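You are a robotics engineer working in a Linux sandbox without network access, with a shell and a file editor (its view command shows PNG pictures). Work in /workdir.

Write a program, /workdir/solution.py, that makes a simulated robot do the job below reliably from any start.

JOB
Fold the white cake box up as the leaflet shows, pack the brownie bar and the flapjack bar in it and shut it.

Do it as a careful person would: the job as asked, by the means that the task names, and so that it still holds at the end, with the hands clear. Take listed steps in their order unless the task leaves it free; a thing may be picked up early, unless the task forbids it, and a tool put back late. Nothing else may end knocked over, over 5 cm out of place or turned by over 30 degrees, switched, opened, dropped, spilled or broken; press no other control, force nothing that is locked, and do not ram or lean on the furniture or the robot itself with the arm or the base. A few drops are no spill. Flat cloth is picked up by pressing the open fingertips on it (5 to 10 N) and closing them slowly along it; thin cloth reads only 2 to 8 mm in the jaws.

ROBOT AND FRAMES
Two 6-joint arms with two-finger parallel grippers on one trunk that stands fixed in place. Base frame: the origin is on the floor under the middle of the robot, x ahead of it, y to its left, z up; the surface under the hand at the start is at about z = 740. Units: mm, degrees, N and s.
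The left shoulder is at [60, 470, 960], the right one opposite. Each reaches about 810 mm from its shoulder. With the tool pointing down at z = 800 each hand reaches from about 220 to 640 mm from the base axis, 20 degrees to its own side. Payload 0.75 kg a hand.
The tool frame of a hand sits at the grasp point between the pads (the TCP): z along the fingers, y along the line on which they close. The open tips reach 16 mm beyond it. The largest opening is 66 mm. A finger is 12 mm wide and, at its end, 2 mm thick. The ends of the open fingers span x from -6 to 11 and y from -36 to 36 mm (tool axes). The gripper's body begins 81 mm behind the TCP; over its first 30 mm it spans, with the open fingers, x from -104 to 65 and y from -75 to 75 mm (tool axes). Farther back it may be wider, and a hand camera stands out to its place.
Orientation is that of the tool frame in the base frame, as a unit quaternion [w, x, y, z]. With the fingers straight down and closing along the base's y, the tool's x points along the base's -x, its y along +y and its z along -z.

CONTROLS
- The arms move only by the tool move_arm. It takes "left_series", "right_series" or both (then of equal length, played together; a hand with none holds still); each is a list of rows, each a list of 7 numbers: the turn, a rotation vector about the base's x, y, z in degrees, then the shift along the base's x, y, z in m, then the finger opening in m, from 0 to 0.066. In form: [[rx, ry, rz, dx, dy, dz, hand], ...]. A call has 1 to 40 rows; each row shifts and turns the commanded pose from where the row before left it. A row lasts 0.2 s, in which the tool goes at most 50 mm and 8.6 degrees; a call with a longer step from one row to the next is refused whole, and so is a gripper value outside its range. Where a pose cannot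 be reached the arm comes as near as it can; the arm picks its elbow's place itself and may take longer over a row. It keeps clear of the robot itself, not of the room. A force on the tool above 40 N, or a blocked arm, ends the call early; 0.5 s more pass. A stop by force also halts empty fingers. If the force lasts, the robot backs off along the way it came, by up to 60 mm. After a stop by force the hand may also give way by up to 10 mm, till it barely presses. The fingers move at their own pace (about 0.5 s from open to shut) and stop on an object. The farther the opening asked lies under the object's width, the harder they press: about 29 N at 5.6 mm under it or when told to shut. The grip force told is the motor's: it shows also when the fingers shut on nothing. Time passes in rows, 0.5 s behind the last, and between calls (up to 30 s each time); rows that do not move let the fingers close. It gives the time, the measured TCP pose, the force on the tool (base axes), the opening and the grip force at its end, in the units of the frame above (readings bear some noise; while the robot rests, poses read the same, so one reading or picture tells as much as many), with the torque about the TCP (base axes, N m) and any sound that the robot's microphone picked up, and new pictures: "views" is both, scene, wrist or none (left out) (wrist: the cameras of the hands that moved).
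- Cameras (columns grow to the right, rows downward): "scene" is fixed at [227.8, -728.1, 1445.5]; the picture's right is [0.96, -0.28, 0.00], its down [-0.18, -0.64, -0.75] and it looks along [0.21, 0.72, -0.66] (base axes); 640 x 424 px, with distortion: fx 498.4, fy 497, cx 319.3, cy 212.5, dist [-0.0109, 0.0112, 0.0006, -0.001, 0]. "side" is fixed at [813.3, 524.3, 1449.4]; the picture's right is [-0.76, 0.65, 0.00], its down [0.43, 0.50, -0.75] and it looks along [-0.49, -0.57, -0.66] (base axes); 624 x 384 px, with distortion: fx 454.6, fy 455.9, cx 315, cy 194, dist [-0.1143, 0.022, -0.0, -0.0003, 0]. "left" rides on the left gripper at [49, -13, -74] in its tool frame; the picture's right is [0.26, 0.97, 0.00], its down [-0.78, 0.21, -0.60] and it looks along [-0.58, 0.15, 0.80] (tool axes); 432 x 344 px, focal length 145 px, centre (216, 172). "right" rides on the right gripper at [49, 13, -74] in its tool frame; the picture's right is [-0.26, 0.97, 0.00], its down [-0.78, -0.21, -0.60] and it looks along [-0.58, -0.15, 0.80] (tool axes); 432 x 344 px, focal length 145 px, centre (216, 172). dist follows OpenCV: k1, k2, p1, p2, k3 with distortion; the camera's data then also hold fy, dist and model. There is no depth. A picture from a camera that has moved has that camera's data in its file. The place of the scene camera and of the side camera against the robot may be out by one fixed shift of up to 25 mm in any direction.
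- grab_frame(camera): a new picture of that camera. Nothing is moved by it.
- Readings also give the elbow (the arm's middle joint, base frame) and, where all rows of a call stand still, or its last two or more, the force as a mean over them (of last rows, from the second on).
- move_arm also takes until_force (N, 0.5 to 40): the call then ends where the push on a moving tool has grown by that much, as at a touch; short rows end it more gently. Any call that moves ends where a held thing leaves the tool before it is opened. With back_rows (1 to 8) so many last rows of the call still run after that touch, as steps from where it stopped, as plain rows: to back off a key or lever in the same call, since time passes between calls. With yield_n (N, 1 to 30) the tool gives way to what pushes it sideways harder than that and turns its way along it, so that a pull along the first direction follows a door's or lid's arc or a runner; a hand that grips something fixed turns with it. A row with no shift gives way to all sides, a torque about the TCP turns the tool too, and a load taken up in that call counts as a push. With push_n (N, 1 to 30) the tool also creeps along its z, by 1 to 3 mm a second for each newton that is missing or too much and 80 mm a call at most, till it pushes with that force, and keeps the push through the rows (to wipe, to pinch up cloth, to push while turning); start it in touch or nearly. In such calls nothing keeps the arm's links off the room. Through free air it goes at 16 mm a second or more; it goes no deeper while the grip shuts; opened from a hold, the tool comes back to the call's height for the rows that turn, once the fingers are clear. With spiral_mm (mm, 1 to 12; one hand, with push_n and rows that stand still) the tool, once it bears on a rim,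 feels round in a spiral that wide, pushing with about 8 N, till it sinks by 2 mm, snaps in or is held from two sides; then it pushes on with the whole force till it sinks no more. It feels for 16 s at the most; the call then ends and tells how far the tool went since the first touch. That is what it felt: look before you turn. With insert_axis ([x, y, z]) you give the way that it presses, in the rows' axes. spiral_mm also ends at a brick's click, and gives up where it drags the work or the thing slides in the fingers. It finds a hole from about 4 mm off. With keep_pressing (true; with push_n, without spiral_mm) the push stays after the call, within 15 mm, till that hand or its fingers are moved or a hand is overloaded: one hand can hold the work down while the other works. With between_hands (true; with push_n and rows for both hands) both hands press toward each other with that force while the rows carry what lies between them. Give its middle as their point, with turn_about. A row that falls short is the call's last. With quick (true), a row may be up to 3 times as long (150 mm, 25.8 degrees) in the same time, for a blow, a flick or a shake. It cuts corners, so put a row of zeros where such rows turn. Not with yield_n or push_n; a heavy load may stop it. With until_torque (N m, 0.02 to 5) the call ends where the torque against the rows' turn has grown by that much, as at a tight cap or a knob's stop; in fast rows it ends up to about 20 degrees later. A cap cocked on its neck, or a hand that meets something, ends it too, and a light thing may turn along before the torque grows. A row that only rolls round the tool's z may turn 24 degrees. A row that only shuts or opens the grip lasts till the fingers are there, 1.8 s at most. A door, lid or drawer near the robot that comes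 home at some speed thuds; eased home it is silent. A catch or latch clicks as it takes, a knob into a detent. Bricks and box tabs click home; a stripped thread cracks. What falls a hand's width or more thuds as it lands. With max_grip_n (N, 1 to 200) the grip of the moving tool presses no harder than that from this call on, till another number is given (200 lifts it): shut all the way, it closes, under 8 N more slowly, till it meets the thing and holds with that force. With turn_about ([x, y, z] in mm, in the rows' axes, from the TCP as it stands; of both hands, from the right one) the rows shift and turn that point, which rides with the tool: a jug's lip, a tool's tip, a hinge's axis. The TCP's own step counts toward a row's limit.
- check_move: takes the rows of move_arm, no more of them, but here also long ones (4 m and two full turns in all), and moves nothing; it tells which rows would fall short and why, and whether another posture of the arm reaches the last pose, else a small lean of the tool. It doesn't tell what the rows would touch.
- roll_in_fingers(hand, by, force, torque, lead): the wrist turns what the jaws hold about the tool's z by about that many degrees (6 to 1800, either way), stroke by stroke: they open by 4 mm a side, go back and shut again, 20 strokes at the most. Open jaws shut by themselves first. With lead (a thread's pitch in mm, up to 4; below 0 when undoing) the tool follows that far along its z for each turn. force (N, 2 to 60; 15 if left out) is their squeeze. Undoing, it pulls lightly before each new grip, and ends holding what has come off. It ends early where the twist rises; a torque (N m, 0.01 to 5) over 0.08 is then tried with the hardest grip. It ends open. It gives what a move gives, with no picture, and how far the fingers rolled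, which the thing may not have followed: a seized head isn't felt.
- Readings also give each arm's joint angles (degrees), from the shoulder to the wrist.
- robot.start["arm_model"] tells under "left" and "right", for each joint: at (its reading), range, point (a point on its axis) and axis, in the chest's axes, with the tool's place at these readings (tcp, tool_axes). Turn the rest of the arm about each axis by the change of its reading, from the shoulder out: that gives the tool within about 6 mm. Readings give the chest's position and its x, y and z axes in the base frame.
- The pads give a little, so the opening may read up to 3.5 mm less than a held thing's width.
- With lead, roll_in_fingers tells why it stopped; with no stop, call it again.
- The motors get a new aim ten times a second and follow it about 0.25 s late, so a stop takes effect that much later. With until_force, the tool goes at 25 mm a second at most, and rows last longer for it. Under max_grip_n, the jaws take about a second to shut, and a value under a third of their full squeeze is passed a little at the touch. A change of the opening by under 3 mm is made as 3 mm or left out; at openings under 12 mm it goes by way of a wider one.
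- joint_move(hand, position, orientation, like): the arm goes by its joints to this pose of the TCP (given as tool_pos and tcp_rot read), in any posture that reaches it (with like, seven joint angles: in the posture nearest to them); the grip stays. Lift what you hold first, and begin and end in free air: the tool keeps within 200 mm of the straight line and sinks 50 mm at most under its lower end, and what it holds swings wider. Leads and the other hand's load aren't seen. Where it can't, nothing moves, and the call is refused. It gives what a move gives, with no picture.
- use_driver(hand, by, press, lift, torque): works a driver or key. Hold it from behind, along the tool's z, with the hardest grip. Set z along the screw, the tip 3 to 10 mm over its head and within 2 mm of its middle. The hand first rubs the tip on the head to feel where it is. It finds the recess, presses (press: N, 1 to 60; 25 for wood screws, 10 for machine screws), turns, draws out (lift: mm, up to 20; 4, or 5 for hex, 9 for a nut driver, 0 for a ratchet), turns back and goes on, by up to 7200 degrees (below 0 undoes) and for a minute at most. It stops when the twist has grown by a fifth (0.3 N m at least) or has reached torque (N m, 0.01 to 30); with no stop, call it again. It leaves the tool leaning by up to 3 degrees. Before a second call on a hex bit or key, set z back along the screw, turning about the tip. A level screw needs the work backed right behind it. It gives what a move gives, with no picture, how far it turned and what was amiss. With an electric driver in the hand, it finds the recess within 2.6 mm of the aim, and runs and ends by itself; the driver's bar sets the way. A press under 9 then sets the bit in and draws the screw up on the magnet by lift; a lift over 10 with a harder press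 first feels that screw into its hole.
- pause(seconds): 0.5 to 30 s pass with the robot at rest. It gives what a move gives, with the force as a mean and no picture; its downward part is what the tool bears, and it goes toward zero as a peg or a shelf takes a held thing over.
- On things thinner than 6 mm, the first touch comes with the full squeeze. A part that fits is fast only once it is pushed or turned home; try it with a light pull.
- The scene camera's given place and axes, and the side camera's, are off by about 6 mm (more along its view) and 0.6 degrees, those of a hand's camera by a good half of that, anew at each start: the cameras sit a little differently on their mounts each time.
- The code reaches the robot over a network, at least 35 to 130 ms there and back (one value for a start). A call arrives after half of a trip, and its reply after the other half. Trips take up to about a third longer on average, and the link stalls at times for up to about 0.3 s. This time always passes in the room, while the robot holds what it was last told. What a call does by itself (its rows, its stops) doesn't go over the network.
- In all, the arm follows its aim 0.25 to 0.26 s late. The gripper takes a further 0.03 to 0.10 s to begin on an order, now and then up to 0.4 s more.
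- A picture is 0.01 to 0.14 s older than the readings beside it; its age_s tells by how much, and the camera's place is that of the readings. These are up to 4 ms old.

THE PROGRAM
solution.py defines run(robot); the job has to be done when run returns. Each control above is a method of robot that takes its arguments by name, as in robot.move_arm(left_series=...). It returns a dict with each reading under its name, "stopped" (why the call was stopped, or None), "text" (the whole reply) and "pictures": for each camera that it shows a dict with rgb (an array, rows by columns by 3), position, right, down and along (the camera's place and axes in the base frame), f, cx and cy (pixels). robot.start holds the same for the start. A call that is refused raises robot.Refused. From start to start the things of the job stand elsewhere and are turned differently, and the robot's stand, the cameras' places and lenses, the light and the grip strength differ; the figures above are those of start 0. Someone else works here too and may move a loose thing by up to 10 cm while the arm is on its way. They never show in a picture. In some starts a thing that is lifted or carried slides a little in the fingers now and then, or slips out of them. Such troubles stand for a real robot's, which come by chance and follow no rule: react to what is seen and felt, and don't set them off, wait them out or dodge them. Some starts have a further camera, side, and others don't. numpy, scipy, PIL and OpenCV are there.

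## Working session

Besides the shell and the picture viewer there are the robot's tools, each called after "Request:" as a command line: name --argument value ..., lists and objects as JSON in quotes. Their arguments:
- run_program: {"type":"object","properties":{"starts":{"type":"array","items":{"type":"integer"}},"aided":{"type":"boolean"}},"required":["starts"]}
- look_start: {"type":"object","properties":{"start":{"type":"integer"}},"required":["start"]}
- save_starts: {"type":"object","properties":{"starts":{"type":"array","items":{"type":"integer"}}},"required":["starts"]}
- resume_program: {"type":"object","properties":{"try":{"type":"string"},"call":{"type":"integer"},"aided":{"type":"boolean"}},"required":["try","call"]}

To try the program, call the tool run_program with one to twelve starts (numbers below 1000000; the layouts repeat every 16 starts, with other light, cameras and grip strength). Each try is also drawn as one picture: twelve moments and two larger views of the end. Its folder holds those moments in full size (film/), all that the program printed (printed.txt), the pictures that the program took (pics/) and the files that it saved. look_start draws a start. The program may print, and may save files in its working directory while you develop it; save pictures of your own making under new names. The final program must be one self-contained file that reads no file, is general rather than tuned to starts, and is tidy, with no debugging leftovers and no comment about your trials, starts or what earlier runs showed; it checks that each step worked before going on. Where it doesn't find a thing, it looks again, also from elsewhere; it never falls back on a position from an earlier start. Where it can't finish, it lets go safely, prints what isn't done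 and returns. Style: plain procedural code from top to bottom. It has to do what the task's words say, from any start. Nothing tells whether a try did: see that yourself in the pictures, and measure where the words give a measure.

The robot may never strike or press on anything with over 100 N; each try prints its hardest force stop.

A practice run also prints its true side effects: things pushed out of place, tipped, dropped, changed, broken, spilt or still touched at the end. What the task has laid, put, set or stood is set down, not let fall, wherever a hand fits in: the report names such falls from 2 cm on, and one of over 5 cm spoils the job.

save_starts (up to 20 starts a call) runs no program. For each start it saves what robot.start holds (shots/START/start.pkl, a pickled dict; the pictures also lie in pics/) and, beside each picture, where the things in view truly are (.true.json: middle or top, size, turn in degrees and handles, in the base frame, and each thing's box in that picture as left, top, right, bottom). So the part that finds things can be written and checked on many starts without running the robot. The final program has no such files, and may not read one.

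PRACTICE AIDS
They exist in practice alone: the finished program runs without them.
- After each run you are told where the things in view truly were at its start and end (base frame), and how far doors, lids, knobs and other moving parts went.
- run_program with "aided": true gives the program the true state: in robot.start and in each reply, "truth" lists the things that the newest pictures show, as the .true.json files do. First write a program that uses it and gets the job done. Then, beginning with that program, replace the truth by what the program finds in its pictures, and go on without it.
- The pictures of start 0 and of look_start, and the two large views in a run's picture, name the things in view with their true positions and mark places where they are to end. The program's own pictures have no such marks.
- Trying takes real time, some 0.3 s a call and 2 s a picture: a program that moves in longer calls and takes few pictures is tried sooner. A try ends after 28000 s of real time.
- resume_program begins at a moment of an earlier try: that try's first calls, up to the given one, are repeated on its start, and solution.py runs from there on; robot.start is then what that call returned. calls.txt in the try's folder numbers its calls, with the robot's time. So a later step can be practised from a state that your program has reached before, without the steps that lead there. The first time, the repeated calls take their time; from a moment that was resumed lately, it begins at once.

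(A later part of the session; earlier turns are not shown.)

```bash
cd /workdir; cat src/2vis.py
```

```text
# ---------------------------------------------------------------- the blank

# Box frame: origin under the middle of the floor, Y toward the front wall, X across, Z up.
CARD = 3.0
BASE = (0.0, 0.0, 0.0)                      # the pose (x, y, yaw) whose frame is the base's, lifted to the table
BAR = np.array([46.0, 100.0, 18.0])
BAR_OUTLINE = np.array([(-23, -50, 0), (23, -50, 0), (23, 50, 0), (-23, 50, 0)], float)
BAR_END = np.array([(-23, 19), (23, 19), (23, 50), (-23, 50)], float)


def panels():
    """Each panel of the flat blank: its parent, the direction away from its hinge, and its corners from the hinge round."""
    def whole(*half):
        return list(half) + [(-x, y) for x, y in half[::-1]]

    table = {"floor": (None, (0, 0), whole((81.5, -86.7), (81.5, 86.7))),
             "front": ("floor", (0, 1), whole((83.3, 86.7), (83.3, 139.7))),
             "top": ("front", (0, 1), whole((83.3, 139.7), (83.3, 146.3))),
             "inner": ("top", (0, 1), whole((79.2, 146.3), (76.1, 198.8), (62, 198.8), (62, 201.7),
                                            (28, 201.7), (28, 198.8))),
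             "back": ("floor", (0, -1), whole((81.8, -86.7), (81.8, -139.7))),
             "lid": ("back", (0, -1), whole((77.1, -139.7), (77.1, -303))),
             "flap": ("lid", (0, -1), whole((72.7, -303), (60.7, -347.9)))}
    ear = np.array([(83, 83.2), (83, 143.6), (123, 143.6), (133.1, 123.5), (133.1, 83.2)])
    wing = np.array([(77.1, -145.5), (91.7, -150.7), (106.6, -166.6), (122.4, -195.2), (122.4, -278.9), (77.1, -296.6)])
    for side in (-1, 1):
        table["side", side] = "floor", (side, 0), np.array([(81.5, -84), (135, -84), (135, 84), (81.5, 84)]) * [side, 1]
        table["wing", side] = "lid", (side, 0), wing * [side, 1]
        for end in (-1, 1):
            table["ear", side, end] = ("side", side), (0, end), ear * [side, end]
    return {name: (parent, np.array([*outward, 0.0]), np.c_[corners, np.full(len(corners), CARD / 2)])
            for name, (parent, outward, corners) in table.items()}


def border(corners, spacing=6.0):
    """Points round a panel, with the border's direction at each."""
    points, along = [], []
    for a, b in zip(corners, np.roll(corners, -1, 0)):
        length = np.linalg.norm(b - a)
        if length > 10:
            for t in np.linspace(2.5 / length, 1 - 2.5 / length, max(2, int(length / spacing))):
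                points.append(a + t * (b - a))
                along.append((b - a) / length)
    return np.array(points), np.array(along)


PANELS = panels()
BORDERS = {name: border(corners) for name, (_, _, corners) in PANELS.items()}


def place_of(pose):
    """Origin and axes of something that lies on the table at (x, y, yaw in degrees)."""
    return np.array([pose[0], pose[1], TABLE]), turn([0, 0, np.radians(pose[2])])


def to_base(pose, points):
    origin, axes = place_of(pose)
    return origin + np.asarray(points, float) @ axes.T


def from_base(pose, points):
    origin, axes = place_of(pose)
    return (points - origin) @ axes


def folded(pose, folds):
    """Origin and axes that take each panel from the flat blank to its place, with the creases at these angles."""
    places = {"floor": place_of(pose)}
    for name, (parent, outward, corners) in PANELS.items():
        if parent:
            origin, axes = places[parent]
            bent = axes @ turn(np.array([outward[1], -outward[0], 0]) * np.radians(folds.get(name, 0)))
            places[name] = origin + (axes - bent) @ corners[0], bent
    return places


# ---------------------------------------------------------------- cameras

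def sort_pixels(camera, rgb):
    """Masks of table, card and bars.  White is what the camera's pictures have mostly shown as their brightest part."""
    soft = cv2.GaussianBlur(rgb, (0, 0), 1.2)
    light, tint, blue = soft.mean(2), *np.moveaxis(np.diff(np.log(soft + 4)), 2, 0)
    bright = light > np.percentile(light, 92)
    white = np.percentile(tint[bright], 30)
    whites = state[camera].setdefault("whites", [])
    whites.append((white, np.median(blue[bright & (np.abs(tint - white) < 0.05)])))
    tint, blue = (values - cast for values, cast in zip((tint, blue), np.median(whites, 0)))
    return {"table": (tint > 0.14) & (light > 25),
            "card": (np.abs(tint) < 0.08) & (light > 0.55 * np.percentile(light, 95)),
            "pale": (np.abs(tint) < 0.08) & (light > 0.36 * np.percentile(light, 95)),
            "brownie": (tint < -0.15) & (blue > -0.3) & (light > 20),
            "flapjack": (tint < -0.06) & (blue < -0.4)}


def views_in(reply):
    """The pictures of a reply, each with its camera's data and its pixels sorted by colour."""
    views = []
    for name, picture in (reply.get("pictures") or {}).items():
        view = {key: picture[key] for key in ("f", "fy", "cx", "cy", "dist") if key in picture}
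        place = np.array(picture["position"], float)
        axes = Rotation.from_matrix(np.column_stack([picture["right"], picture["down"], picture["along"]])).as_matrix()
        if name in HANDS:
            arm = state[name]
            p, R = forward(arm, arm["q"])[:2]
            place, axes = arm.setdefault("mount", (R.T @ (place - p), R.T @ axes))
            view["q"] = arm["q"].copy()
        else:
            state.setdefault(name, {"cal": np.zeros(6)})
        rgb = np.asarray(picture["rgb"], np.float32)
        view.update(name=name, place=place, axes=axes, rgb=rgb, red=cv2.GaussianBlur(rgb[..., 0], (0, 0), 0.6))
        view.update(sort_pixels(name, rgb))
        views.append(view)
    return views


def camera_pose(view, cal=None):
    cal = state[view["name"]]["cal"] if cal is None else cal
    p, R = true_pose(state[view["name"]], view["q"], cal) if "q" in view else (np.zeros(3), np.eye(3))
    return p + R @ (view["place"] + cal[-6:-3]), R @ turn(np.radians(cal[-3:])) @ view["axes"]


def project(view, points, pose=None):
    """Pixel (column, row) of each point; far outside the picture for points behind the camera."""
    place, axes = pose or camera_pose(view)
    local = (points - place) @ axes
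    x, y = (local[..., :2] / np.maximum(local[..., 2:], 1e-3)).T
    if "dist" in view:
        k1, k2, p1, p2, k3 = view["dist"]
        r = np.minimum(x * x + y * y, 1.5)
        gain = 1 + k1 * r + k2 * r ** 2 + k3 * r ** 3
        x, y = x * gain + 2 * p1 * x * y + p2 * (r + 2 * x * x), y * gain + p1 * (r + 2 * y * y) + 2 * p2 * x * y
    return np.array([view["f"] * x + view["cx"], view.get("fy", view["f"]) * y + view["cy"]]).T - 0.5


def sample(image, pixels, order=1):
    pixels = pixels.clip(-9, 3000)
    return map_coordinates(image, [pixels[..., 1], pixels[..., 0]], output=np.float32, order=order, cval=0)


def table_grid(middle, reach, cell):
    """Points on the table round (x, y), rows along x and columns along y."""
    x, y = np.meshgrid(*(np.arange(m - r, m + r, cell) for m, r in zip(middle, reach)), indexing="ij")
    return np.dstack([x, y, np.full(x.shape, TABLE)])


def best_match(seen, grid, shapes, margin, yaws, handicap=0.0):
    """Score and pose (x, y, yaw) at which `seen` is highest inside the shapes and lowest round them."""
    cell = grid[1, 0, 0] - grid[0, 0, 0]
    reach = int((np.linalg.norm(np.vstack(shapes), axis=1).max() + margin) / cell) + 1
    seen = np.pad(seen.astype(np.float32), reach)
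    disc = cv2.getStructuringElement(cv2.MORPH_ELLIPSE, (2 * int(margin / cell) + 1,) * 2)
    best = (-np.inf, None)
    for yaw in yaws:
        inside = np.zeros((2 * reach + 1, 2 * reach + 1), np.uint8)
        for shape in shapes:
            corners = shape @ place_of((0, 0, yaw))[1][:2, :2].T / cell + reach
            cv2.fillPoly(inside, [np.round(corners[:, ::-1] * 16).astype(np.int32)], 1, shift=4)
        around = cv2.dilate(inside, disc) - inside
        pattern = (inside / inside.sum() - around / around.sum()).astype(np.float32)
        score = cv2.matchTemplate(seen, pattern, cv2.TM_CCORR) - handicap
        spot = np.unravel_index(score.argmax(), score.shape)
        if score[spot] > best[0]:
            best = (score[spot], np.array([*grid[spot][:2], yaw]))
    return best


def search_bar(views, name, near=None, floor=0.0):
    """Score (1 at best) and pose of a bar's two coloured ends; its length lies along the pose's Y.

    Where only one end shows, two poses fit alike, and the one near the expected place is taken."""
    def match(grid, yaws):
        seen, count = 0.0, 0.0
        for view in views:
            low, high = (project(view, grid + [0, 0, floor + height]) for height in (1, BAR[2] - 1))
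            colour = np.minimum(sample(view[name], low), sample(view[name], high))
            other = np.maximum(*(sample(view["table"] | view["card"], pixels) for pixels in (low, high)))
            weight = view["f"] / np.linalg.norm(grid - camera_pose(view)[0], axis=2)
            seen, count = seen + colour * weight, count + np.maximum(colour, other) * weight
        handicap = 0.0 if near is None else 0.05 * (np.linalg.norm(grid[..., :2] - near[:2], axis=2) > 50)
        return best_match(seen / (count + 0.05), grid, [BAR_END, -BAR_END], 10, yaws, handicap)

    middle, reach = ((450, 0), (330, 560)) if near is None else (near[:2], (150, 150))
    rough = match(table_grid(middle, reach, 4.0), range(0, 180, 10))[1]
    return match(table_grid(rough[:2], (75, 75), 1.0), rough[2] + np.arange(-10, 10.1, 1.0))


# ---------------------------------------------------------------- finding and measuring the box

def search_blank(views):
    """Score and rough pose of the flat blank: where its outline has card inside and table outside."""
    grid = table_grid((450, -100), (410, 700), 5.0)
    seen = sum(sample(view["card"] * 1.0 - view["table"], project(view, grid), 0) for view in views)
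    shapes = [corners[:, :2] for _, _, corners in PANELS.values()]
    return best_match(np.clip(seen, -1.5, 1.5), grid, shapes, 25, range(-80, 81, 4))


def silhouette(view, places, camera):
    """The pixels that the box covers."""
    mask = np.zeros(view["red"].shape, np.uint8)
    for name, (origin, axes) in places.items():
        corners = PANELS[name][2]
        ring = np.linspace(corners, np.roll(corners, -1, 0), 8, axis=1).reshape(-1, 3) @ axes.T + origin
        pixels = project(view, ring, camera).clip(-4000, 4000)
        cv2.fillPoly(mask, [np.round(pixels * 16).astype(np.int32)], 1, shift=4)
    return cv2.morphologyEx(mask, cv2.MORPH_CLOSE, np.ones((3, 3), np.uint8))


def find_edges(view, places, reach):
    """The points of the panels' outline that show as card against table within `reach` pixels, and where they show."""
    camera, edges = camera_pose(view), []
    covered = silhouette(view, places, camera)
    steps = np.arange(-reach - 4, reach + 4.01, 0.5)
    for name in PANELS:
        (origin, axes), (flat, along) = places[name], BORDERS[name]
        flat = flat + [0, 0, np.sign((camera[0] - origin) @ axes[:, 2] - CARD / 2)]
        pixels = project(view, origin + flat @ axes.T, camera)
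        normal = (project(view, origin + (flat + along) @ axes.T, camera) - pixels)[:, ::-1] * [-1, 1]
        normal /= np.linalg.norm(normal, axis=1)[:, None] + 1e-9
        normal *= (sample(covered, pixels - 3.5 * normal, 0) - sample(covered, pixels + 3.5 * normal, 0))[:, None]
        line = pixels[:, None] + steps[None, :, None] * normal[:, None]
        red = sample(view["red"], line)
        fitting = sample(view["table"], line[:, 16:], 0) * sample(view["card"], line[:, :-16], 0)
        drop = (red[:, 7:-9] - red[:, 9:-7]) * fitting
        k = drop.argmax(1).clip(1, drop.shape[1] - 2)
        a, b, c = (drop[np.arange(len(k)), k + i] for i in (-1, 0, 1))
        found = (b > 8) & (a > 0) & (c > 0) & (b >= a) & (b >= c)
        offset = steps[k + 8] + 0.5 * np.clip(0.5 * (a - c) / np.minimum(a - 2 * b + c, -1e-6), -1, 1)
        edges.append((name, flat[found], (pixels + offset[:, None] * normal)[found], normal[found]))
    return edges


def edge_errors(view, edges, places, cal):
    points = np.vstack([places[name][0] + flat @ places[name][1].T for name, flat, _, _ in edges])
    seen, normal = (np.vstack([edge[i] for edge in edges]) for i in (2, 3))
    return ((project(view, points, camera_pose(view, cal)) - seen) * normal).sum(1)


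ARM_DOUBT = np.array([0.5, 0.5, 0.5, 2.5, 2.5, 2.5, 0.4, 0.4, 0.4, 5, 5, 3, 4, 4, 4, 0.7, 0.7, 0.7])
CAMERA_DOUBT = np.array([15, 15, 15, 0.7, 0.7, 0.7])


def fit_box(views, reaches, creases=(), calibrate=False):
    """Fit the box's pose and the angles of some creases, and if asked the errors of arms and cameras, to the pictures.

    Returns how many edge points of each picture agree with the fit."""
    def places_at(x):
        return folded(x[:3], {**state["folds"], **dict(zip(creases, x[3:]))})

    cameras = sorted({view["name"] for view in views}) if calibrate else []
    shape = 3 + len(creases)
    sizes = np.cumsum([shape] + [len(state[camera]["cal"]) for camera in cameras])
    slots = {camera: np.arange(sizes[i], sizes[i + 1]) for i, camera in enumerate(cameras)}
    x = np.concatenate([state["box"], [state["folds"].get(name, 0) for name in creases]]
                       + [state[camera]["cal"] for camera in cameras])
    prior = np.concatenate([x[:shape], np.zeros(len(x) - shape)])
    doubt = np.concatenate([[30, 30, 10], [3] * len(creases)]
                           + [ARM_DOUBT if camera in HANDS else CAMERA_DOUBT for camera in cameras])
    for reach in reaches:
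        scale = max(0.5, reach / 6)
        found = [find_edges(view, places_at(x), reach) for view in views]
        for _ in range(3):
            H, g, agreeing = np.diag(1.0 / doubt ** 2), (x - prior) / doubt ** 2, []
            trials = [places_at(y) for y in x[:shape] + 0.01 * np.eye(shape + 1, shape, -1)]
            for view, edges in zip(views, found):
                cal, slot = (x[slots[view["name"]]], slots[view["name"]]) if calibrate else (None, np.arange(0))
                errors = np.array([edge_errors(view, edges, places, cal) for places in trials]
                                  + [edge_errors(view, edges, trials[0], cal + step) for step in 0.01 * np.eye(len(slot))])
                e, J, slot = errors[0], (errors[1:] - errors[0]).T / 0.01, np.r_[0:shape, slot]
                weight = 1 / (1 + (e / scale) ** 2) / max(1.0, scale) ** 2
                H[np.ix_(slot, slot)] += J.T @ (J * weight[:, None])
                g[slot] += J.T @ (e * weight)
                agreeing.append(int((np.abs(e) < 1.5).sum()))
            x = x - np.linalg.solve(H, g)
        state["box"] = x[:3]
        state["folds"].update(zip(creases, x[3:shape]))
        for camera in cameras:
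            state[camera]["cal"] = x[slots[camera]]
    return np.array(agreeing)


def cover_of(views, poses):
    """For each pose of the box, as it is folded now, the shares of it that fall on card and on bare table."""
    points = []
    for name, (origin, axes) in folded(BASE, state["folds"]).items():
        rim = BORDERS[name][0][::3]
        inward = PANELS[name][2].mean(0) - rim
        points.append(origin + (rim + 6 * inward / np.linalg.norm(inward, axis=1)[:, None]) @ axes.T)
    points = np.vstack(points)
    placed = np.array([points @ place_of(pose)[1].T + [*pose[:2], 0] for pose in poses])
    pixels = [project(view, placed) for view in views]
    return [np.mean([sample(view[kind], spots, 0).mean(1) for view, spots in zip(views, pixels)], 0)
            for kind in ("pale", "table")]


def search_box(views):
    """The pose, within a good hand's width of the last, at which the box covers the most card and the least table."""
    pose = state["box"]
    for steps in ((20, 20, 6), (4, 4, 1.2)):
        poses = pose + np.array(list(itertools.product(range(-7, 8), repeat=3))) * steps
        card, table = cover_of(views, poses)
        pose = poses[np.argmax(card - 5 * table)]
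    return pose


def read_creases(views, creases):
    """Set a chain of creases to the angles at which their panels cover the most card and the least bare table."""
    moving = {creases[0]}
    for panel, (parent, _, _) in PANELS.items():
        if parent in moving:
            moving.add(panel)
    options = list(itertools.product(*(range(0, 121, 30 if name in ("top", "inner") else 6) for name in creases)))
    trials = [folded(state["box"], {**state["folds"], **dict(zip(creases, angles))}) for angles in options]
    scores = -3.0 * np.abs(np.array(options) - [state["folds"].get(name, 0) for name in creases]).sum(1)
    for view in views:
        camera = camera_pose(view)
        still = silhouette(view, {panel: trials[0][panel] for panel in PANELS if panel not in moving}, camera)
        evidence = (view["pale"] * over_table(view, camera) - view["table"] * 1.0) * (1 - cv2.dilate(still, np.ones((5, 5))))
        origin, axes = trials[0][creases[0]]
        pixel = np.linalg.norm(origin + axes @ PANELS[creases[0]][2].mean(0) - camera[0]) / view["f"]
        scores += [pixel ** 2 * (evidence * silhouette(view, {panel: places[panel] for panel in moving}, camera)).sum()
                   for places in trials]
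    state["folds"].update(zip(creases, options[scores.argmax()]))


def read_ear(view, name):
    """The angle at which an ear's top edge lies along a thin brown line, as the card's cut edges show; 0 if none does."""
    rgb = cv2.GaussianBlur(view["rgb"], (0, 0), 0.7)
    rgb /= np.median(rgb[view["card"]], 0) if view["card"].any() else 255
    brown = cv2.morphologyEx(np.maximum(rgb[..., 0] - rgb[..., 2], 0), cv2.MORPH_TOPHAT, np.ones((9, 9)))
    near = np.exp(-(cv2.distanceTransform((brown < 0.06).astype(np.uint8), cv2.DIST_L2, 3) / 3) ** 2)
    corners = PANELS[name][2]
    edge = np.vstack([np.linspace(corners[4], corners[3], 9)[2:], np.linspace(corners[3], corners[2], 5)[1:]])
    best = (0.45, 0)
    for angle in range(-45, 121, 5):
        origin, axes = folded(state["box"], {**state["folds"], name: angle})[name]
        for shift in itertools.product(range(-6, 7, 2), range(-6, 7, 2), [0]):
            best = max(best, (sample(near, project(view, origin + shift + edge @ axes.T)).mean(), angle))
    return best[1]


# ---------------------------------------------------------------- the table

TABLE_GRID = table_grid((450, -50), (400, 750), 5.0)


def map_table(views, covered):
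    """Keep how far each point is from the nearest one that isn't bare table; the covered outlines count as bare."""
    votes = sum(sample(view["table"] * 1.0 - view["pale"], project(view, TABLE_GRID), 0) for view in views)
    bare = (votes > 0).astype(np.uint8)
    for outline in covered:
        corners = np.round((outline[:, :2] - TABLE_GRID[0, 0, :2])[:, ::-1] / 5).astype(np.int32)
        cv2.polylines(cv2.fillPoly(bare, [corners], 1), [corners], True, 1, 5)
    bare = cv2.morphologyEx(cv2.morphologyEx(bare, cv2.MORPH_CLOSE, np.ones((5, 5))), cv2.MORPH_OPEN, np.ones((5, 5)))
    state["room"] = 5 * (cv2.distanceTransform(bare, cv2.DIST_L2, 5) - cv2.distanceTransform(1 - bare, cv2.DIST_L2, 5))


def room_at(points):
    """Distance from these points to the end of the bare table, below zero beyond it."""
    return sample(state["room"], (points[..., :2] - TABLE_GRID[0, 0, :2])[..., ::-1] / 5)


def over_table(view, camera):
    """The pixels that would show bare table if the box were gone."""
    rows, columns = np.indices(view["red"].shape)
    rays = np.dstack([columns - view["cx"], rows - view["cy"], np.full(rows.shape, view["f"])]) @ camera[1].T
    return 1.0 * (room_at(camera[0] + rays * (TABLE - camera[0][2]) / np.minimum(rays[..., 2:], -1e-3)) > 15)
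```

```bash
cd /workdir; cat src/3bars.py
```

```text
# ---------------------------------------------------------------- poses and looks

DOWN, ALONG_X, ALONG_Y = np.array([0, 0, -1.0]), np.array([1.0, 0, 0]), np.array([0, 1.0, 0])
BARS = ("brownie", "flapjack")
# Fingertips, finger direction and closing direction of the right hand's calibration poses.
SURVEY = [((330, -180, 90), (0.2, 0.8, -1), (0, 1, 0)), ((420, -220, 130), (-0.5, 0.7, -1), (1, 0, 0)),
          ((400, -80, 100), (0, 0, -1), (1, 0, 0)), ((330, 20, 90), (0.4, -0.2, -1), (1, 1, 0)),
          ((370, -160, 100), (-0.5, -0.5, -1), (-1, 0, 0)), ((420, -80, 160), (-0.5, 0.7, -1), (-1, -1, 0)),
          ((380, 20, 160), (0.6, 0.4, -1), (-1, -1, 0)), ((350, -190, 160), (0.6, -0.6, -1), (-1, -1, 0)),
          ((330, -280, 230), (0, 0.15, -1), (0, 1, 0))]
# For each part of the work: the place of the box at which the arms reach best, the span of y in which they still
# reach, and the points of the box frame that need bare table under them (the card's corners, the hands' low parts).
FRONT_END = [(135, 144), (79, 202), (0, 215)]
LID_END = [(-135, -144), (-122, -279), (122, -279), (-61, -348), (61, -348)]
WORK = {"sides": ((390, -100), (-140, -70), FRONT_END + LID_END + [(170, -55), (175, -222), (165, -305)]),
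        "front": ((390, -10), (-30, 20), FRONT_END + LID_END + [(175, 222)]),
        "lid": ((390, 100), (75, 120), LID_END + [(-55, 70), (55, 70), (160, -268), (0, -480)])}


def at(tip, z, y, opening=0.0, finger=0, on=None):
    """A waypoint with the fingertips (or the one on this side of the jaws) at a point of the box frame."""
    origin, axes = place_of(state["box"] if on is None else on)
    R = axes @ frame(z, np.asarray(y, float))
    return origin + axes @ tip - R @ (TIP + [0, finger * opening / 2, 0]), R, opening


def mirrored(hand, tip, z, y):
    """A pose given for the right hand, as it is for this hand."""
    flip = np.array([1, 1 if hand == "right" else -1, 1])
    return flip * tip, flip * z, flip * y * flip[1]


def drawn_back(hand):
    """Waypoints that draw the fingers back the way they point."""
    p, R = state[hand]["goal"]
    return [(p + [0, 0, 8], R, None), (p + [0, 0, 30] - 60 * R[:, 2], R, None)]


def let_go(hand):
    """If the fingertips press on something, take the push off them and draw them back."""
    if state[hand]["push"].any():
        bear(hand, np.zeros(3))
        move(**{hand: drawn_back(hand)}, step=12)


def rest(*hands, **options):
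    """Take hands up and aside, where their cameras overlook the table."""
    ways = {}
    for hand in hands:
        let_go(hand)
        up = raised(state[hand]["goal"], 130)
        ways[hand] = [up] + swing(hand, at(*mirrored(hand, (340, -340, 175), (0, 0.85, -1), ALONG_Y), 66, on=BASE), up)
    return move(**ways, step=35, degrees=8, **options)


def look():
    return [view for camera in ("scene", *HANDS)
            for view in views_in(take_readings(state["robot"].grab_frame(camera=camera)))]


def calibrate(poses):
    """Find the flat blank, the errors of the arms and cameras from pictures of it, and the bare table round it."""
    overview, views = views_in(rest(*HANDS, views="both")), []
    for hand in HANDS:
        for pose in poses:
            way = swing(hand, at(*mirrored(hand, *pose), 66, on=(0, -30, 0)))
            views += views_in(move(**{hand: way}, step=35, degrees=8, views="wrist"))
        overview += views_in(rest(hand, views="wrist"))
    state["box"] = search_blank(overview + views)[1]
    fit_box(overview, (20, 14, 9, 5), calibrate=True)
    agreeing = fit_box(overview + views, (20, 14, 9, 5, 3, 3), calibrate=True)
    for hand in HANDS:
        state[hand]["goal"] = true_pose(state[hand], state[hand]["q"])
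    bars = [search_bar(overview, name) for name in BARS]
    map_table(overview + views, [to_base(state["box"], corners) for _, _, corners in PANELS.values()]
              + [to_base(pose, BAR_OUTLINE) for score, pose in bars if score > 0.3])
    return np.sum(agreeing < 25) <= len(agreeing) // 5


def choose_places():
    """Settle where the box is to lie for each part of the work."""
    for part, (best, (low, high), points) in WORK.items():
        places = np.array(list(itertools.product(range(best[0], best[0] + 16, 5), range(low, high + 1, 5))))
        lacking = np.maximum(10 - room_at(places[:, None] + np.array(points)), 0)
        state[part] = np.array([*places[np.argmin((lacking ** 2).sum(1) + 0.1 * ((places - best) ** 2).sum(1))], 0.0])
    return True


def locate_box(*creases):
    """Look where the box lies and how a chain of creases stands; returns the first one's angle."""
    views = look()
    if creases:
        read_creases(views, creases)
    fit_box(views, (14, 8, 4, 3), creases)
    # The right camera sees a raised lid from below, where it takes on the table's colour.
    card, table = cover_of(views[:2] if "back" in state["folds"] else views, [state["box"]])
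    if table / (card + table + 0.02) > 0.11 + 0.02 * state["attempt"]:
        raise Failed("the box isn't where it was")
    return state["folds"][creases[0]] if creases else None


def find_box_again():
    """Search for the box round its last place, and keep the pose that more of its edges agree with."""
    views, fits = look(), []
    for state["box"] in (state["box"], search_box(views)):
        fits.append((fit_box(views, (14, 8, 4, 3)).sum(), *state["box"]))
    state["box"] = np.array(max(fits)[1:])


def lies_at(pose, within, degrees):
    return np.all(np.abs(state["box"] - pose) < [within, within, degrees])


# ---------------------------------------------------------------- the bars

BAR_GRIP = 3.5      # N, well under what dents cake


def overlook(point):
    """A picture from the left hand, as nearly over this point as it reaches with ease."""
    shoulder = state["left"]["point"][1][:2]
    tip = shoulder + (point[:2] - shoulder) * min(0.95, 560 / np.linalg.norm(point[:2] - shoulder))
    return views_in(travel("left", at((*tip, 130), (0.1, -0.15, -1), ALONG_Y, 66, on=BASE), 130, views="wrist"))


def find_bar(name, views):
    """Pose of a bar, from these pictures if they show it clearly, or else from over the likely places."""
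    score, pose = search_bar(views, name)
    for point in (pose, state["box"], (350, 300), (550, 250), (500, 0)):
        if score > 0.55:
            break
        score, pose = max((score, pose), search_bar(overlook(np.array(point)), name), key=lambda match: match[0])
    if score < 0.4:
        raise Failed("the %s bar isn't seen" % name)
    return pose


def over_bar(pose, height, lean, opening=66):
    """Waypoint of a hand across a bar, with a lean across and along it and its lowest corner at this height."""
    return at((0, 0, height + 25 * abs(lean[0]) + 4 * lean[1]), (lean[0], -lean[1], -1), ALONG_X, opening, on=pose)


def plan_carry(pose, goals):
    """The hand, the way round and the lean with which a bar and one of the goals are reached."""
    for hand, across, along in itertools.product(HANDS, (0, 0.12, -0.12), (0, 0.3, 0.55, 0.85)):
        def rolls(places):
            found = [(place, [posture(hand, over_bar(place, height, (across, along))) for height in (5, 75)])
                     for place in places]
            return [(abs(q[0][5] - 0.5), place) for place, q in found if all(a is not None and a[2] > 0.4 for a in q)]

        ends = [rolls([place + [0, 0, half] for place in places for half in (0, 180)]) for places in ([pose], goals)]
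        if all(ends):
            return (hand, *(min(end, key=lambda option: option[0])[1] for end in ends), (across, along))
    return None


def holds_bar(hand):
    return 34 < state[hand]["width"] < 50


def set_down(hand, goal, lean, height, floor):
    """Carry the bar in the fingers to a pose at this height, and lower it onto what lies there."""
    up = raised(state[hand]["goal"], height)
    move(**{hand: [up] + [raised(step, height) for step in swing(hand, over_bar(goal, height, lean, 0), up)]}, step=20)
    settle(hand, within=2)
    if not holds_bar(hand):
        raise Failed("a bar slipped out of the fingers")
    move(**{hand: over_bar(goal, 4 + floor, lean, 0)}, step=6, free=False)


def carry_bar(name, pose, goals, floor=0.0, height=15.0):
    """Pick a bar up lightly and set it down at a goal.

    One that is out of reach is only drawn nearer, and nothing is done if it isn't found under the hand."""
    for _ in range(4):
        plan = plan_carry(pose, goals)
        if plan is None:
            fetch_bar(pose)
            return
        hand, pose, goal, lean = plan
        hover = over_bar(pose, 36, lean)
        if np.linalg.norm(hover[0] - state[hand]["goal"][0]) > 40:
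            rest(HANDS[hand == "left"])
            travel(hand, hover, 90)
        score, seen = search_bar(views_in(move(**{hand: swing(hand, hover)}, views="wrist")), name, pose)
        if score < 0.28:
            return
        seen[2] = pose[2] + (seen[2] - pose[2] + 90) % 180 - 90
        shift, pose = np.abs(seen - pose), seen
        if shift.max() < 8:
            break
    else:
        return
    move(**{hand: over_bar(pose, 28, lean)})
    settle(hand, within=2)
    move(**{hand: over_bar(pose, 5, lean)}, step=8)
    grip(hand, 0, BAR_GRIP)
    if holds_bar(hand):
        try:
            set_down(hand, goal, lean, height, floor)
        except Failed:
            if holds_bar(hand):
                set_down(hand, pose, lean, height, 0)
            raise
    grip(hand, 55 if floor else 66)
    move(**{hand: raised(state[hand]["goal"], 80)}, step=12)


def fetch_bar(pose):
    """Draw a bar that is too far off to be gripped toward the left arm, with the fingertips lightly on its near end."""
    shoulder = np.array([*state["left"]["point"][1][:2], TABLE])
    spot = min((to_base(pose, (0, end, 0)) - shoulder for end in (-37, 37)), key=np.linalg.norm)
    away, far = unit(spot), np.linalg.norm(spot)

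    def fingers(distance, height, press=0.0):
        z = DOWN + np.interp(distance, (560, 680, 720, 745), (0.3, 0.7, 1.0, 1.3)) * away
        return *at((*(shoulder + distance * away)[:2], height), z, np.cross(away, DOWN), on=BASE), press * DOWN

    rest("right")
    travel("left", fingers(far, 45), 110)
    move(left=fingers(far, 28))
    settle("left", within=2)
    pull = [fingers(far - way, BAR[2], min(4.0, 2.0 + 0.5 * state["attempt"])) for way in range(0, 91, 15)]
    move(left=[fingers(far, BAR[2])] + pull + [fingers(far - 90, 45)], step=5, free=False)


def hindrance(poses, other, margin):
    """For each pose of a bar, how far it reaches into the work's room, toward the other bar or off the bare table."""
    corners = np.array([to_base(pose, BAR_OUTLINE) for pose in poses])
    depth = 0
    for box, across, ahead in ((state["box"], 160, 225), (state["front"], 190, 285)):
        local = from_base(box, corners)
        depth = np.maximum(depth, np.minimum(across - np.abs(local[..., 0]), ahead - local[..., 1]).max(1) + margin)
    if not margin:
        return depth
    crowding = np.maximum(115 - np.linalg.norm(poses[:, :2] - other[:2], axis=1), 0)
    return depth + 3 * crowding + 3 * np.maximum(15 - room_at(corners).min(1), 0)


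def clear_bars():
    """Put the bars that lie where the box is worked on aside, and bring far ones within reach."""
    spots = np.array(list(itertools.product(range(280, 641, 15), range(60, 401, 15), (90, 60, 120, 30, 150))), float)
    spots = spots[np.abs(np.linalg.norm(spots[:, :2] - state["left"]["point"][1][:2], axis=1) - 450) < 170]
    for _ in range(6):
        views = views_in(rest(*HANDS, views="both"))
        bars = {name: find_bar(name, views) for name in BARS}
        for name, other in (BARS, BARS[::-1]):
            costs = hindrance(spots, bars[other], 12)
            best = np.argsort(costs + np.linalg.norm((spots - [450, 320, 90]) * [0.03, 0.03, 0.02], axis=1))[:3]
            if hindrance([bars[name]], bars[other], 0)[0] > costs[best].max() or not plan_carry(bars[name], spots[best]):
                carry_bar(name, bars[name], spots[best])
                break
        else:
            break
    rest(*HANDS)


# ---------------------------------------------------------------- sliding the flat blank

def slide(goal, spots):
    """Press the shut fingers on spots of the card and slide it to a pose."""
    leans = {"left": (0.1, -0.45, -1), "right": (0, 0.1, -1)}

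    def fingers(pose, height, force=(0, 0, 0)):
        return {hand: (*at((*to_base(pose, (*spot, 0))[:2], height), leans[hand], ALONG_Y, on=BASE), force)
                for hand, spot in spots.items()}

    start = state["box"].copy()
    for hand, pose in fingers(start, 30).items():
        travel(hand, pose)
    locate_box()
    start = state["box"].copy()
    move(**fingers(start, 12), step=8)
    move(**fingers(start, 2), step=5, free=False)
    # A short way is lost in the joints' give, so it is made longer by a detour.
    middle = (start + goal) / 2 + [0, 25 * (np.linalg.norm((goal - start)[:2]) < 40), 0]
    path = [fingers(start, 2, 14 * DOWN)]
    for a, b in ((start, middle), (middle, goal)):
        count = int(np.abs((b - a) / [12, 12, 3]).max()) + 2
        path += [fingers(pose, 2, 6 * unit([*(b - a)[:2], 0]) + 14 * DOWN) for pose in np.linspace(a, b, count)[1:]]
    move(**{hand: [poses[hand] for poses in path + [fingers(goal, 3), fingers(goal, 12)]] for hand in spots}, free=False)
    state["box"] = goal.copy()
    move(**fingers(goal, 70), step=15)


def bring_blank():
    """Slide the flat blank to its first work place, with the bars out of its way."""
    clear_bars()
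    locate_box()
    if not lies_at(state["sides"], 10, 3):
        box = state["box"]
        spots = [(0, y) for y in range(165, -286, -15) if to_base(box, (0, y, 0))[0] > min(285, box[0] - 1)]
        way, shoulder = np.linspace(box, state["sides"], 21), state["left"]["point"][1]
        beyond = np.array([np.linalg.norm((to_base(pose, (*spots[0], 0)) - shoulder)[:2]) - 645 for pose in way])
        if beyond[0] > 0:
            slide(box + [*unit((state["sides"] - box)[:2]) * (beyond[0] + 30), 0], {"right": (0, 0)})
        else:
            slide(way[beyond <= 0][-1], {"left": spots[0], "right": spots[-1]})
        rest(*HANDS)
        locate_box()
    return lies_at(state["sides"], 10 + state["attempt"], 3 + 0.4 * state["attempt"])
```

```bash
cd /workdir; grep -v located runs/133_start159/out.txt | cut -c1-190 | head -120
```

```text
CP 127_start159 618.50
#291 travel:336 L x39 [205 70][205 70] w0 g17 F[-11  3  4] R[3 -25  6] F[1 0 25] 44/1/20/88/89 d -3 -4 -1 
#292 roll_front:1214 L x40 [186 53][186 53] w0 g17 F[-10  4  5] R[3 -25  6] F[1 0 24] 44/1/20/88/89 d -3 -4 -1 
#293 roll_front:1215 L x41 [134 54][97 95] w55 g0 F[-9 7 4] R[3 -25  6] F[1 0 24] 75/3/23/89/89 d -3 -4 -1 
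#294 brush:258 L x42 [112 55][70 95] w58 g0 F[-11  8  4] R[3 -25  6] F[1 0 24] 90/4/24/90/90 d -3 -4 -1 
#295 brush:258 L x41 [101 47][55 86] w60 g0 F[-10 10  6] R[3 -25  6] F[1 -1 24] 90/12/38/90/90 d -3 -4 -1 
#296 brush:258 L x43 [97 41][45 73] w61 g0 F[-11 12  5] R[3 -25  6] F[0 1 24] 90/23/50/90/90 d -3 -4 -1 
#297 brush:258 L x43 [96 36][40 58] w61 g0 F[-10 12  6] R[3 -25  6] F[1 -1 24] 90/37/56/90/90 d -3 -4 -1 
#298 brush:258 L x42 [93 31][43 40] w51 g0 F[-12 13  4] R[3 -25  6] F[0 0 24] 90/38/79/90/90 d -3 -4 -1 
#299 brush:258 L x42 [91 30][49 35] w43 g0 F[-12 14  4] R[3 -25  6] F[1 -1 24] 87/39/90/90/90 d -3 -4 -1 
#300 brush:258 L x41 [90 27][56 30] w34 g1 F[-12 14  5] R[3 -25  6] F[2 0 24] 86/38/102/89/90 d -3 -4 -1 
#301 brush:258 L x39 [90 21][62 23] w28 g1 F[-5 5 5] R[2 -25  6] F[1 0 23] 88/36/116/90/90 d -4 -4 -1 
  STOP 302 roll_front:1218>brush:258 stopped in row 2 (left hand): the held thing left the tool; the commanded pose is now the measu [-5.  5.  1.] [-0. -0.  2.]
#302 brush:258 L x39 [88 18][68 19] w20 g2 F[-5 5 1] R[3 -25  6] F[0 0 2] 90/34/127/90/90 d -3 -4 -1 
#303 brush:260 L x40 [88 18][68 19] w20 g2 F[1 -1 -1] R[3 -25  6] F[3 3 0] 90/34/127/90/90 d -3 -4 -1 
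#304 brush:258 L x42 [88 24][70 24] w18 g3 F[2 -2 -5] R[3 -25  7] F[3 2 -1] 90/32/131/90/90 d -2 -4 -1 tilt1
#305 pw:1235>grip:279 L x44 [86 24][74 25] w12 g16 F[2 -1 -5] R[4 -25  7] F[4 1 1] 91/44/128/90/90 d -1 -4 -2 tilt1
  #305 grip pinch_wall:1235 12.00 16.30
#306 pw:1236 L x45 [85 24][74 25] w11 g14 F[17 -17 -8] R[4 -25  7] F[3 0 1] 91/48/126/90/90 d 0 -5 -2 tilt1
#307 pw:1243>bear:271 L x45 [84 25][74 25] w10 g13 F[15 -15 -8] R[4 -26  7] F[11 10 1] 90/51/124/90/90 d 0 -6 -2 tilt1
#308 pw:1244>grip:279 L x45 [84 25][74 25] w10 g12 F[14 -15 -8] R[4 -26  7] F[10 9 1] 90/52/123/90/90 d 0 -6 -2 tilt1
  #308 grip pinch_wall:1244 10.30 11.90
#309 pw:1245 L x37 [87 3][79 3] w9 g13 F[-5 4 14] R[3 -27  6] F[4 4 0] 90/60/120/90/90 d -2 -5 -1 
#310 pw:1246>bear:271 L x37 [87 4][78 4] w9 g13 F[7 -7 -10] R[3 -27  6] F[4 2 3] 90/60/120/90/90 d -2 -5 -1 
#311 st:1261>let_go:747>bear:271 L x38 [86 6][77 6] w9 g14 F[14 -15 -8] R[3 -28  7] F[-2 -2 -6] 90/60/120/90/90 d -2 -6 -1 tilt1
#312 st:1261>let_go:748 L x38 [86 8][77 8] w9 g13 F[13 -14 -6] R[7 -59 97] F[11 10 -5] 90/60/120/90/90 d -1 -6 -1 tilt1
#313 st:1264>travel:336 L x39 [85 10][76 10] w9 g13 F[9 -10 -6] R[-121  -7 114] F[3 13 -5] 90/60/120/90/90 d -1 -6 -1 tilt1
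#314 st:1265>press:1256 L x39 [85 10][76 11] w9 g13 F[9 -9 -6] R[-62 78 72] F[-6 -18  2] 90/60/120/90/90 d 0 -6 -1 tilt1
#319 st:1265>press:1258 L x40 [86 12][77 12] w9 g13 F[7 -7 -4] R[-64 81 60] F[3 14 26] 90/61/118/90/90 d 0 -6 -1 tilt4
#320 st:1265>press:1259>press_hard:1018>bear:271 L x40 [86 12][77 12] w9 g13 F[6 -6 -6] R[-64 80 60] F[4 13 24] 90/66/114/90/90 d 1 -6 -1 tilt4
#321 st:1265>press:1259>press_hard:1019>bear:271 L x40 [86 12][77 12] w9 g14 F[6 -5 -5] R[-64 81 59] F[5 11 29] 90/69/111/90/90 d 1 -6 -1 tilt4
#322 st:1266>grip:279 L x40 [91 13][71 13] w20 g0 F[-4 4 -5] R[-63 80 59] F[6 12 27] 90/69/109/90/90 d 0 -6 -1 tilt3
#323 st:1267 L x42 [87 96][67 96] w20 g0 F[1 0 -7] R[-62 79 59] F[7 11 27] 90/69/109/90/90 d 0 -6 -1 tilt2
#324 st:1268 L x40 [79 80][79 80] w0 g17 F[0 0 3] R[-62 79 59] F[7 10 27] 90/69/109/90/90 d 0 -7 -1 tilt1
#325 st:1269>press:1256 L x41 [79 70][79 70] w0 g17 F[-4 5 3] R[-62 79 59] F[7 9 26] 90/69/109/90/90 d 0 -7 -1 tilt1
#326 st:1269>press:1258 L x40 [79 58][79 58] w0 g16 F[13 -16 30] R[-61 78 58] F[7 9 26] 90/70/109/90/90 d 0 -7 -1 
#327 st:1269>press:1259>press_hard:1018>bear:271 L x40 [79 58][79 58] w0 g17 F[15 -18 28] R[-61 78 58] F[7 8 26] 90/70/108/90/90 d 0 -7 -1 
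#328 st:1269>press:1259>press_hard:1019>bear:271 L x40 [79 58][79 58] w0 g16 F[14 -17 25] R[-61 78 58] F[6 9 27] 90/70/108/90/90 d -1 -7 -1 
#330 st:1272>let_go:747>bear:271 L x39 [79 58][79 58] w0 g17 F[-1 2 -2] R[-62 78 58] F[5 6 30] 90/70/108/90/90 d -1 -7 -1 
#331 st:1272>let_go:748 L x36 [71 152][71 152] w0 g16 F[14 -17 -1] R[-62 78 58] F[6 6 28] 90/70/108/90/90 d -1 -7 -1 
#332 st:1272>let_go:747>bear:271 L x36 [71 152][71 152] w0 g16 F[11 -14 -2] R[-63 81 60] F[-1 -8 1] 89/50/79/90/90 d -1 -7 -1 
#333 st:1272>let_go:748 L x36 [71 153][71 153] w0 g17 F[11 -13 -2] R[-98 65 134] F[5 18 -6] 52/41/75/88/89 d -1 -7 -1 
#334 st:1273 L x36 [71 153][71 153] w0 g16 F[10 -12 -2] R[-123  -9 109] F[3 15 -5] 52/41/75/88/89 d -1 -7 -1 
  RETRY roll_front 1
#351 travel:336 L x44 [163 34][135 94] w66 g0 F[-7 4 6] R[0 -24  6] F[9 10 19] 52/40/75/88/89 d -2 -3 0 
#352 brush:258 L x40 [108 32][83 90] w63 g0 F[-9 7 5] R[0 -24  6] F[7 9 20] 58/40/75/88/89 d -2 -4 0 
#353 brush:258 L x41 [88 38][65 91] w57 g0 F[-10  9  6] R[0 -24  6] F[8 9 20] 90/40/75/90/90 d -2 -4 0 
#354 brush:258 L x41 [87 41][55 74] w46 g2 F[2 3 -8] R[0 -25  6] F[6 8 22] 90/40/75/90/90 d -2 -4 0 
#355 brush:258 L x41 [87 38][46 58] w46 g1 F[-12 13  5] R[0 -25  6] F[6 7 21] 90/40/75/90/90 d -2 -5 0 
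#356 brush:258 L x40 [90 30][44 38] w46 g1 F[-12 14  4] R[0 -25  6] F[6 7 21] 86/42/80/90/90 d -2 -5 0 
#357 brush:258 L x39 [90 26][49 31] w41 g1 F[-13 17  4] R[0 -25  6] F[5 6 21] 84/46/88/89/89 d -2 -5 0 
#358 brush:258 L x39 [89 24][54 28] w36 g1 F[-13 15  4] R[0 -25  6] F[5 6 21] 85/48/93/89/90 d -2 -5 0 
#359 brush:258 L x39 [88 22][62 25] w26 g2 F[-14 14  4] R[0 -25  6] F[4 5 22] 88/52/101/90/90 d -2 -5 0 
#360 brush:258 L x39 [87 19][67 20] w20 g1 F[-12 15  4] R[0 -25  6] F[5 6 21] 89/55/108/90/90 d -2 -5 0 
#361 brush:258 L x38 [87 13][73 13] w14 g1 F[11 -12  0] R[0 -25  6] F[5 5 22] 90/57/116/90/90 d -2 -5 0 
#362 pw:1235>grip:279 L x39 [86 13][77 13] w8 g21 F[9 -9 0] R[0 -26  6] F[5 5 22] 90/60/120/90/90 d -2 -5 -1 
  #362 grip pinch_wall:1235 8.40 21.20
#363 pw:1236 L x39 [86 13][77 13] w8 g21 F[16 -16 -3] R[0 -26  6] F[4 5 22] 90/60/120/90/90 d -2 -6 -1 
#364 pw:1243>bear:271 L x39 [85 13][77 13] w8 g20 F[13 -13 -4] R[0 -26  6] F[7 5 12] 90/60/120/90/90 d -2 -6 -1 
#365 pw:1244>grip:279 L x39 [86 13][77 13] w9 g13 F[1 0 -5] R[0 -26  6] F[7 6 10] 90/60/120/90/90 d -2 -6 -1 
  #365 grip pinch_wall:1244 8.70 13.10
#366 pw:1245 L x35 [87 2][78 2] w9 g12 F[-8 10 27] R[-1 -26  6] F[5 7 10] 90/61/118/90/90 d -3 -5 0 
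#367 pw:1246>bear:271 L x35 [87 2][78 2] w9 g12 F[-2 4 -4] R[-1 -26  6] F[5 4 12] 90/61/118/90/90 d -3 -5 0 
#368 st:1261>let_go:747>bear:271 L x35 [87 2][78 2] w9 g12 F[-2 3 -3] R[-1 -26  6] F[-2 -2 2] 90/61/118/90/90 d -3 -5 0 
#369 st:1261>let_go:748 L x34 [86 3][77 3] w9 g12 F[-1 3 -2] R[-2 -59 85] F[11 10 -7] 90/61/118/90/90 d -3 -6 0 
#370 st:1264>travel:336 L x34 [85 4][76 4] w9 g12 F[1 0 -1] R[-116  -8 114] F[3 14 -5] 90/61/118/90/90 d -3 -7 0 
#371 st:1265>press:1256 L x34 [85 4][76 4] w9 g12 F[0 -1 -2] R[-60 79 70] F[-4 -16  2] 90/61/118/90/90 d -3 -7 0 
#373 st:1265>press:1258 L x34 [85 4][76 4] w9 g12 F[2 0 -3] R[-61 76 59] F[2 9 26] 90/68/112/90/90 d -3 -7 0 tilt1
#374 st:1265>press:1259>press_hard:1018>bear:271 L x34 [85 4][76 4] w9 g11 F[0 1 -3] R[-61 76 58] F[7 19 21] 90/69/111/90/90 d -3 -7 0 tilt1
#375 st:1265>press:1259>press_hard:1019>bear:271 L x34 [84 4][76 4] w9 g11 F[-1 0 -2] R[-61 76 58] F[6 18 25] 90/70/110/90/90 d -3 -7 0 tilt1
  HEARD 376 click, click roll_front:1223>seat_tabs:1266>grip:279
#376 st:1266>grip:279 L x34 [90 4][70 4] w20 g0 F[0 0 -1] R[-61 74 56] F[7 17 22] 91/87/93/90/90 d -4 -7 0 
#377 st:1267 L x34 [91 82][71 82] w20 g0 F[-1 0 -7] R[-61 73 55] F[7 15 23] 91/93/87/90/90 d -4 -8 0 
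#378 st:1268 L x38 [76 80][76 80] w0 g16 F[4 -5 3] R[-61 73 55] F[6 12 24] 91/94/86/90/90 d -4 -8 0 
#379 st:1269>press:1256 L x39 [78 69][78 69] w0 g17 F[3 -2 4] R[-61 73 55] F[6 12 25] 90/94/86/90/90 d -4 -8 0 
#380 st:1269>press:1258 L x40 [79 55][79 55] w0 g16 F[13 -17 28] R[-61 73 55] F[6 12 24] 91/94/86/90/90 d -4 -8 0 
#381 st:1269>press:1259>press_hard:1018>bear:271 L x40 [79 55][79 55] w0 g17 F[-11 15 21] R[-61 73 55] F[5 10 25] 90/94/86/90/90 d -4 -8 0 
  STOP 382 roll_front:1223>seat_tabs:1269>press:1259>press_hard:1019>bear:271 stopped in row 4 (left hand): the force on the tool passed its limit at 40 N (the readings are  [-12.  15.  -1.]
#382 st:1269>press:1259>press_hard:1019>bear:271 L x41 [80 56][80 56] w0 g0 F[-12 15 -1] R[-62 73 55] F[0 -1 2] 90/93/86/90/90 d -4 -8 0 
  PRINT Cut short: stopped in row 4 (left hand): the force on the tool passed its limit at 40 N (the readings are from after the 
  #384 grip back_off:1506 0.00 0.10
  #386 grip back_off:1506 0.00 15.80
  SEARCH [392.3 -24.4  -1.7] -> [392.3 -32.4  -1.7]
  RETRY roll_front 2
#420 travel:336 L x44 [158 36][131 96] w66 g0 F[-8 4 6] R[2 -23  6] F[7 8 21] 90/93/86/90/90 d -1 -1 0 
#421 brush:258 L x40 [107 34][82 92] w63 g0 F[-9 5 6] R[2 -23  6] F[8 7 20] 90/93/86/90/90 d -1 -1 0 
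#422 brush:258 L x43 [89 40][66 92] w57 g0 F[-9 10 6] R[2 -23  6] F[5 7 21] 90/93/86/90/90 d -1 -1 0 
#423 brush:258 L x43 [88 41][56 73] w45 g0 F[0 4 -6] R[2 -24  6] F[5 7 22] 90/93/86/90/90 d -1 -2 0 
#424 brush:258 L x42 [89 38][48 58] w45 g1 F[-11 12  4] R[2 -24  6] F[6 6 22] 90/93/86/90/90 d -1 -2 0 
#425 brush:258 L x41 [89 31][45 39] w45 g0 F[-14 13  2] R[2 -24  6] F[5 6 22] 90/93/86/90/90 d -1 -2 0 
#426 brush:258 L x41 [93 27][51 32] w42 g0 F[-14 13  3] R[2 -24  6] F[5 6 22] 90/93/86/90/90 d -1 -2 0 
#427 brush:258 L x42 [91 25][56 28] w35 g0 F[-13 14  2] R[2 -24  6] F[4 6 21] 90/93/86/90/90 d -1 -2 0 
#428 brush:258 L x42 [90 23][62 25] w28 g0 F[-14 14  2] R[2 -24  6] F[4 6 22] 90/93/87/90/90 d -1 -2 0 
#429 brush:258 L x42 [90 19][70 20] w20 g0 F[-10 10  2] R[2 -24  6] F[3 6 21] 90/92/87/90/90 d -1 -2 0 
#430 brush:258 L x45 [88 18][79 18] w9 g7 F[14 -12  1] R[2 -25  6] F[3 5 22] 90/92/88/90/90 d -1 -3 -1 
#431 pw:1235>grip:279 L x45 [88 18][79 18] w9 g21 F[13 -12  0] R[2 -25  6] F[4 4 22] 90/92/88/90/90 d -1 -3 -1 
  #431 grip pinch_wall:1235 8.60 21.10
#432 pw:1236 L x45 [88 17][79 18] w9 g21 F[15 -14 -4] R[2 -25  6] F[3 5 22] 90/92/88/90/90 d -1 -3 -1 
#433 pw:1243>bear:271 L x45 [88 18][79 18] w9 g22 F[13 -11 -5] R[2 -25  6] F[10 8 12] 90/92/88/90/90 d -1 -3 -1 
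#434 pw:1244>grip:279 L x45 [88 18][79 18] w9 g13 F[10 -10 -5] R[2 -25  6] F[8 9 10] 90/92/89/90/90 d -1 -3 -1 
  #434 grip pinch_wall:1244 8.90 13.20
#435 pw:1245 L x41 [88 2][79 2] w9 g12 F[-8 10 18] R[2 -25  6] F[7 9 10] 90/92/89/90/90 d -1 -3 0 
#436 pw:1246>bear:271 L x41 [88 2][79 2] w9 g12 F[-6 6 1] R[2 -25  6] F[6 6 11] 90/92/89/90/90 d -1 -3 0 
#437 st:1261>let_go:747>bear:271 L x41 [88 3][79 3] w9 g11 F[-6 6 0] R[2 -25  6] F[-5 -6 2] 90/92/89/90/90 d -1 -3 0 
#438 st:1261>let_go:748 L x42 [87 3][79 3] w9 g11 F[-5 5 0] R[2 -63 82] F[10 10 -7] 90/92/89/90/90 d 0 -3 0 
#439 st:1264>travel:336 L x43 [87 5][78 5] w9 g11 F[-2 -1 1] R[-118  -8 114] F[4 14 -5] 90/92/89/90/90 d 2 -4 0 tilt1
#440 st:1265>press:1256 L x44 [87 6][78 6] w9 g11 F[0 0 0] R[-61 84 72] F[-5 -19  3] 90/92/89/90/90 d 2 -4 0 tilt1
#444 st:1265>press:1258 L x44 [87 6][78 6] w9 g11 F[0 0 -1] R[-63 78 56] F[0 1 21] 90/92/89/90/90 d 3 -4 0 tilt2
#445 st:1265>press:1259>press_hard:1018>bear:271 L x44 [87 6][78 6] w9 g11 F[0 0 0] R[-63 77 56] F[1 2 20] 90/92/89/90/90 d 3 -4 0 tilt2
#446 st:1265>press:1259>press_hard:1019>bear:271 L x44 [87 6][78 6] w9 g11 F[0 0 0] R[-62 77 56] F[4 13 25] 90/92/89/90/90 d 3 -4 0 tilt2
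#447 st:1266>grip:279 L x44 [93 4][73 5] w20 g0 F[12 -12 -3] R[-62 76 55] F[6 13 24] 90/94/86/90/90 d 2 -5 1 
#448 st:1267 L x42 [94 83][74 83] w20 g0 F[0 0 -8] R[-62 76 55] F[5 11 24] 90/94/86/90/90 d 2 -5 1 
#449 st:1268 L x42 [79 85][79 85] w0 g16 F[5 -6 4] R[-62 76 55] F[5 10 24] 90/94/86/90/90 d 2 -5 1 
#450 st:1269>press:1256 L x43 [78 72][78 72] w0 g16 F[21 -22 -2] R[-62 76 55] F[4 10 24] 90/94/86/90/90 d 2 -5 1 
#453 st:1269>press:1258 L x39 [81 55][81 55] w0 g16 F[9 -10 20] R[-62 76 55] F[5 8 24] 90/94/86/90/90 d 2 -5 1 
#454 st:1269>press:1259>press_hard:1018>bear:271 L x39 [81 55][81 55] w0 g17 F[-7 8 16] R[-62 76 55] F[4 9 24] 90/94/86/90/90 d 2 -5 1 
#455 st:1269>press:1259>press_hard:1019>bear:271 L x39 [81 55][81 55] w0 g16 F[18 -18 26] R[-62 76 55] F[5 8 23] 90/94/86/90/90 d 2 -5 1 
#457 st:1272>let_go:747>bear:271 L x38 [82 56][82 56] w0 g17 F[15 -16  1] R[-62 76 55] F[4 4 24] 90/94/86/90/90 d 2 -5 1 
#458 st:1272>let_go:748 L x38 [71 146][71 146] w0 g16 F[-16 20 -3] R[-62 76 55] F[3 5 24] 90/94/86/90/90 d 2 -5 1 
#459 st:1272>let_go:747>bear:271 L x38 [70 147][70 147] w0 g16 F[-14 18 -2] R[-63 77 56] F[-2 -9 -2] 90/93/86/90/90 d 2 -5 1 
```

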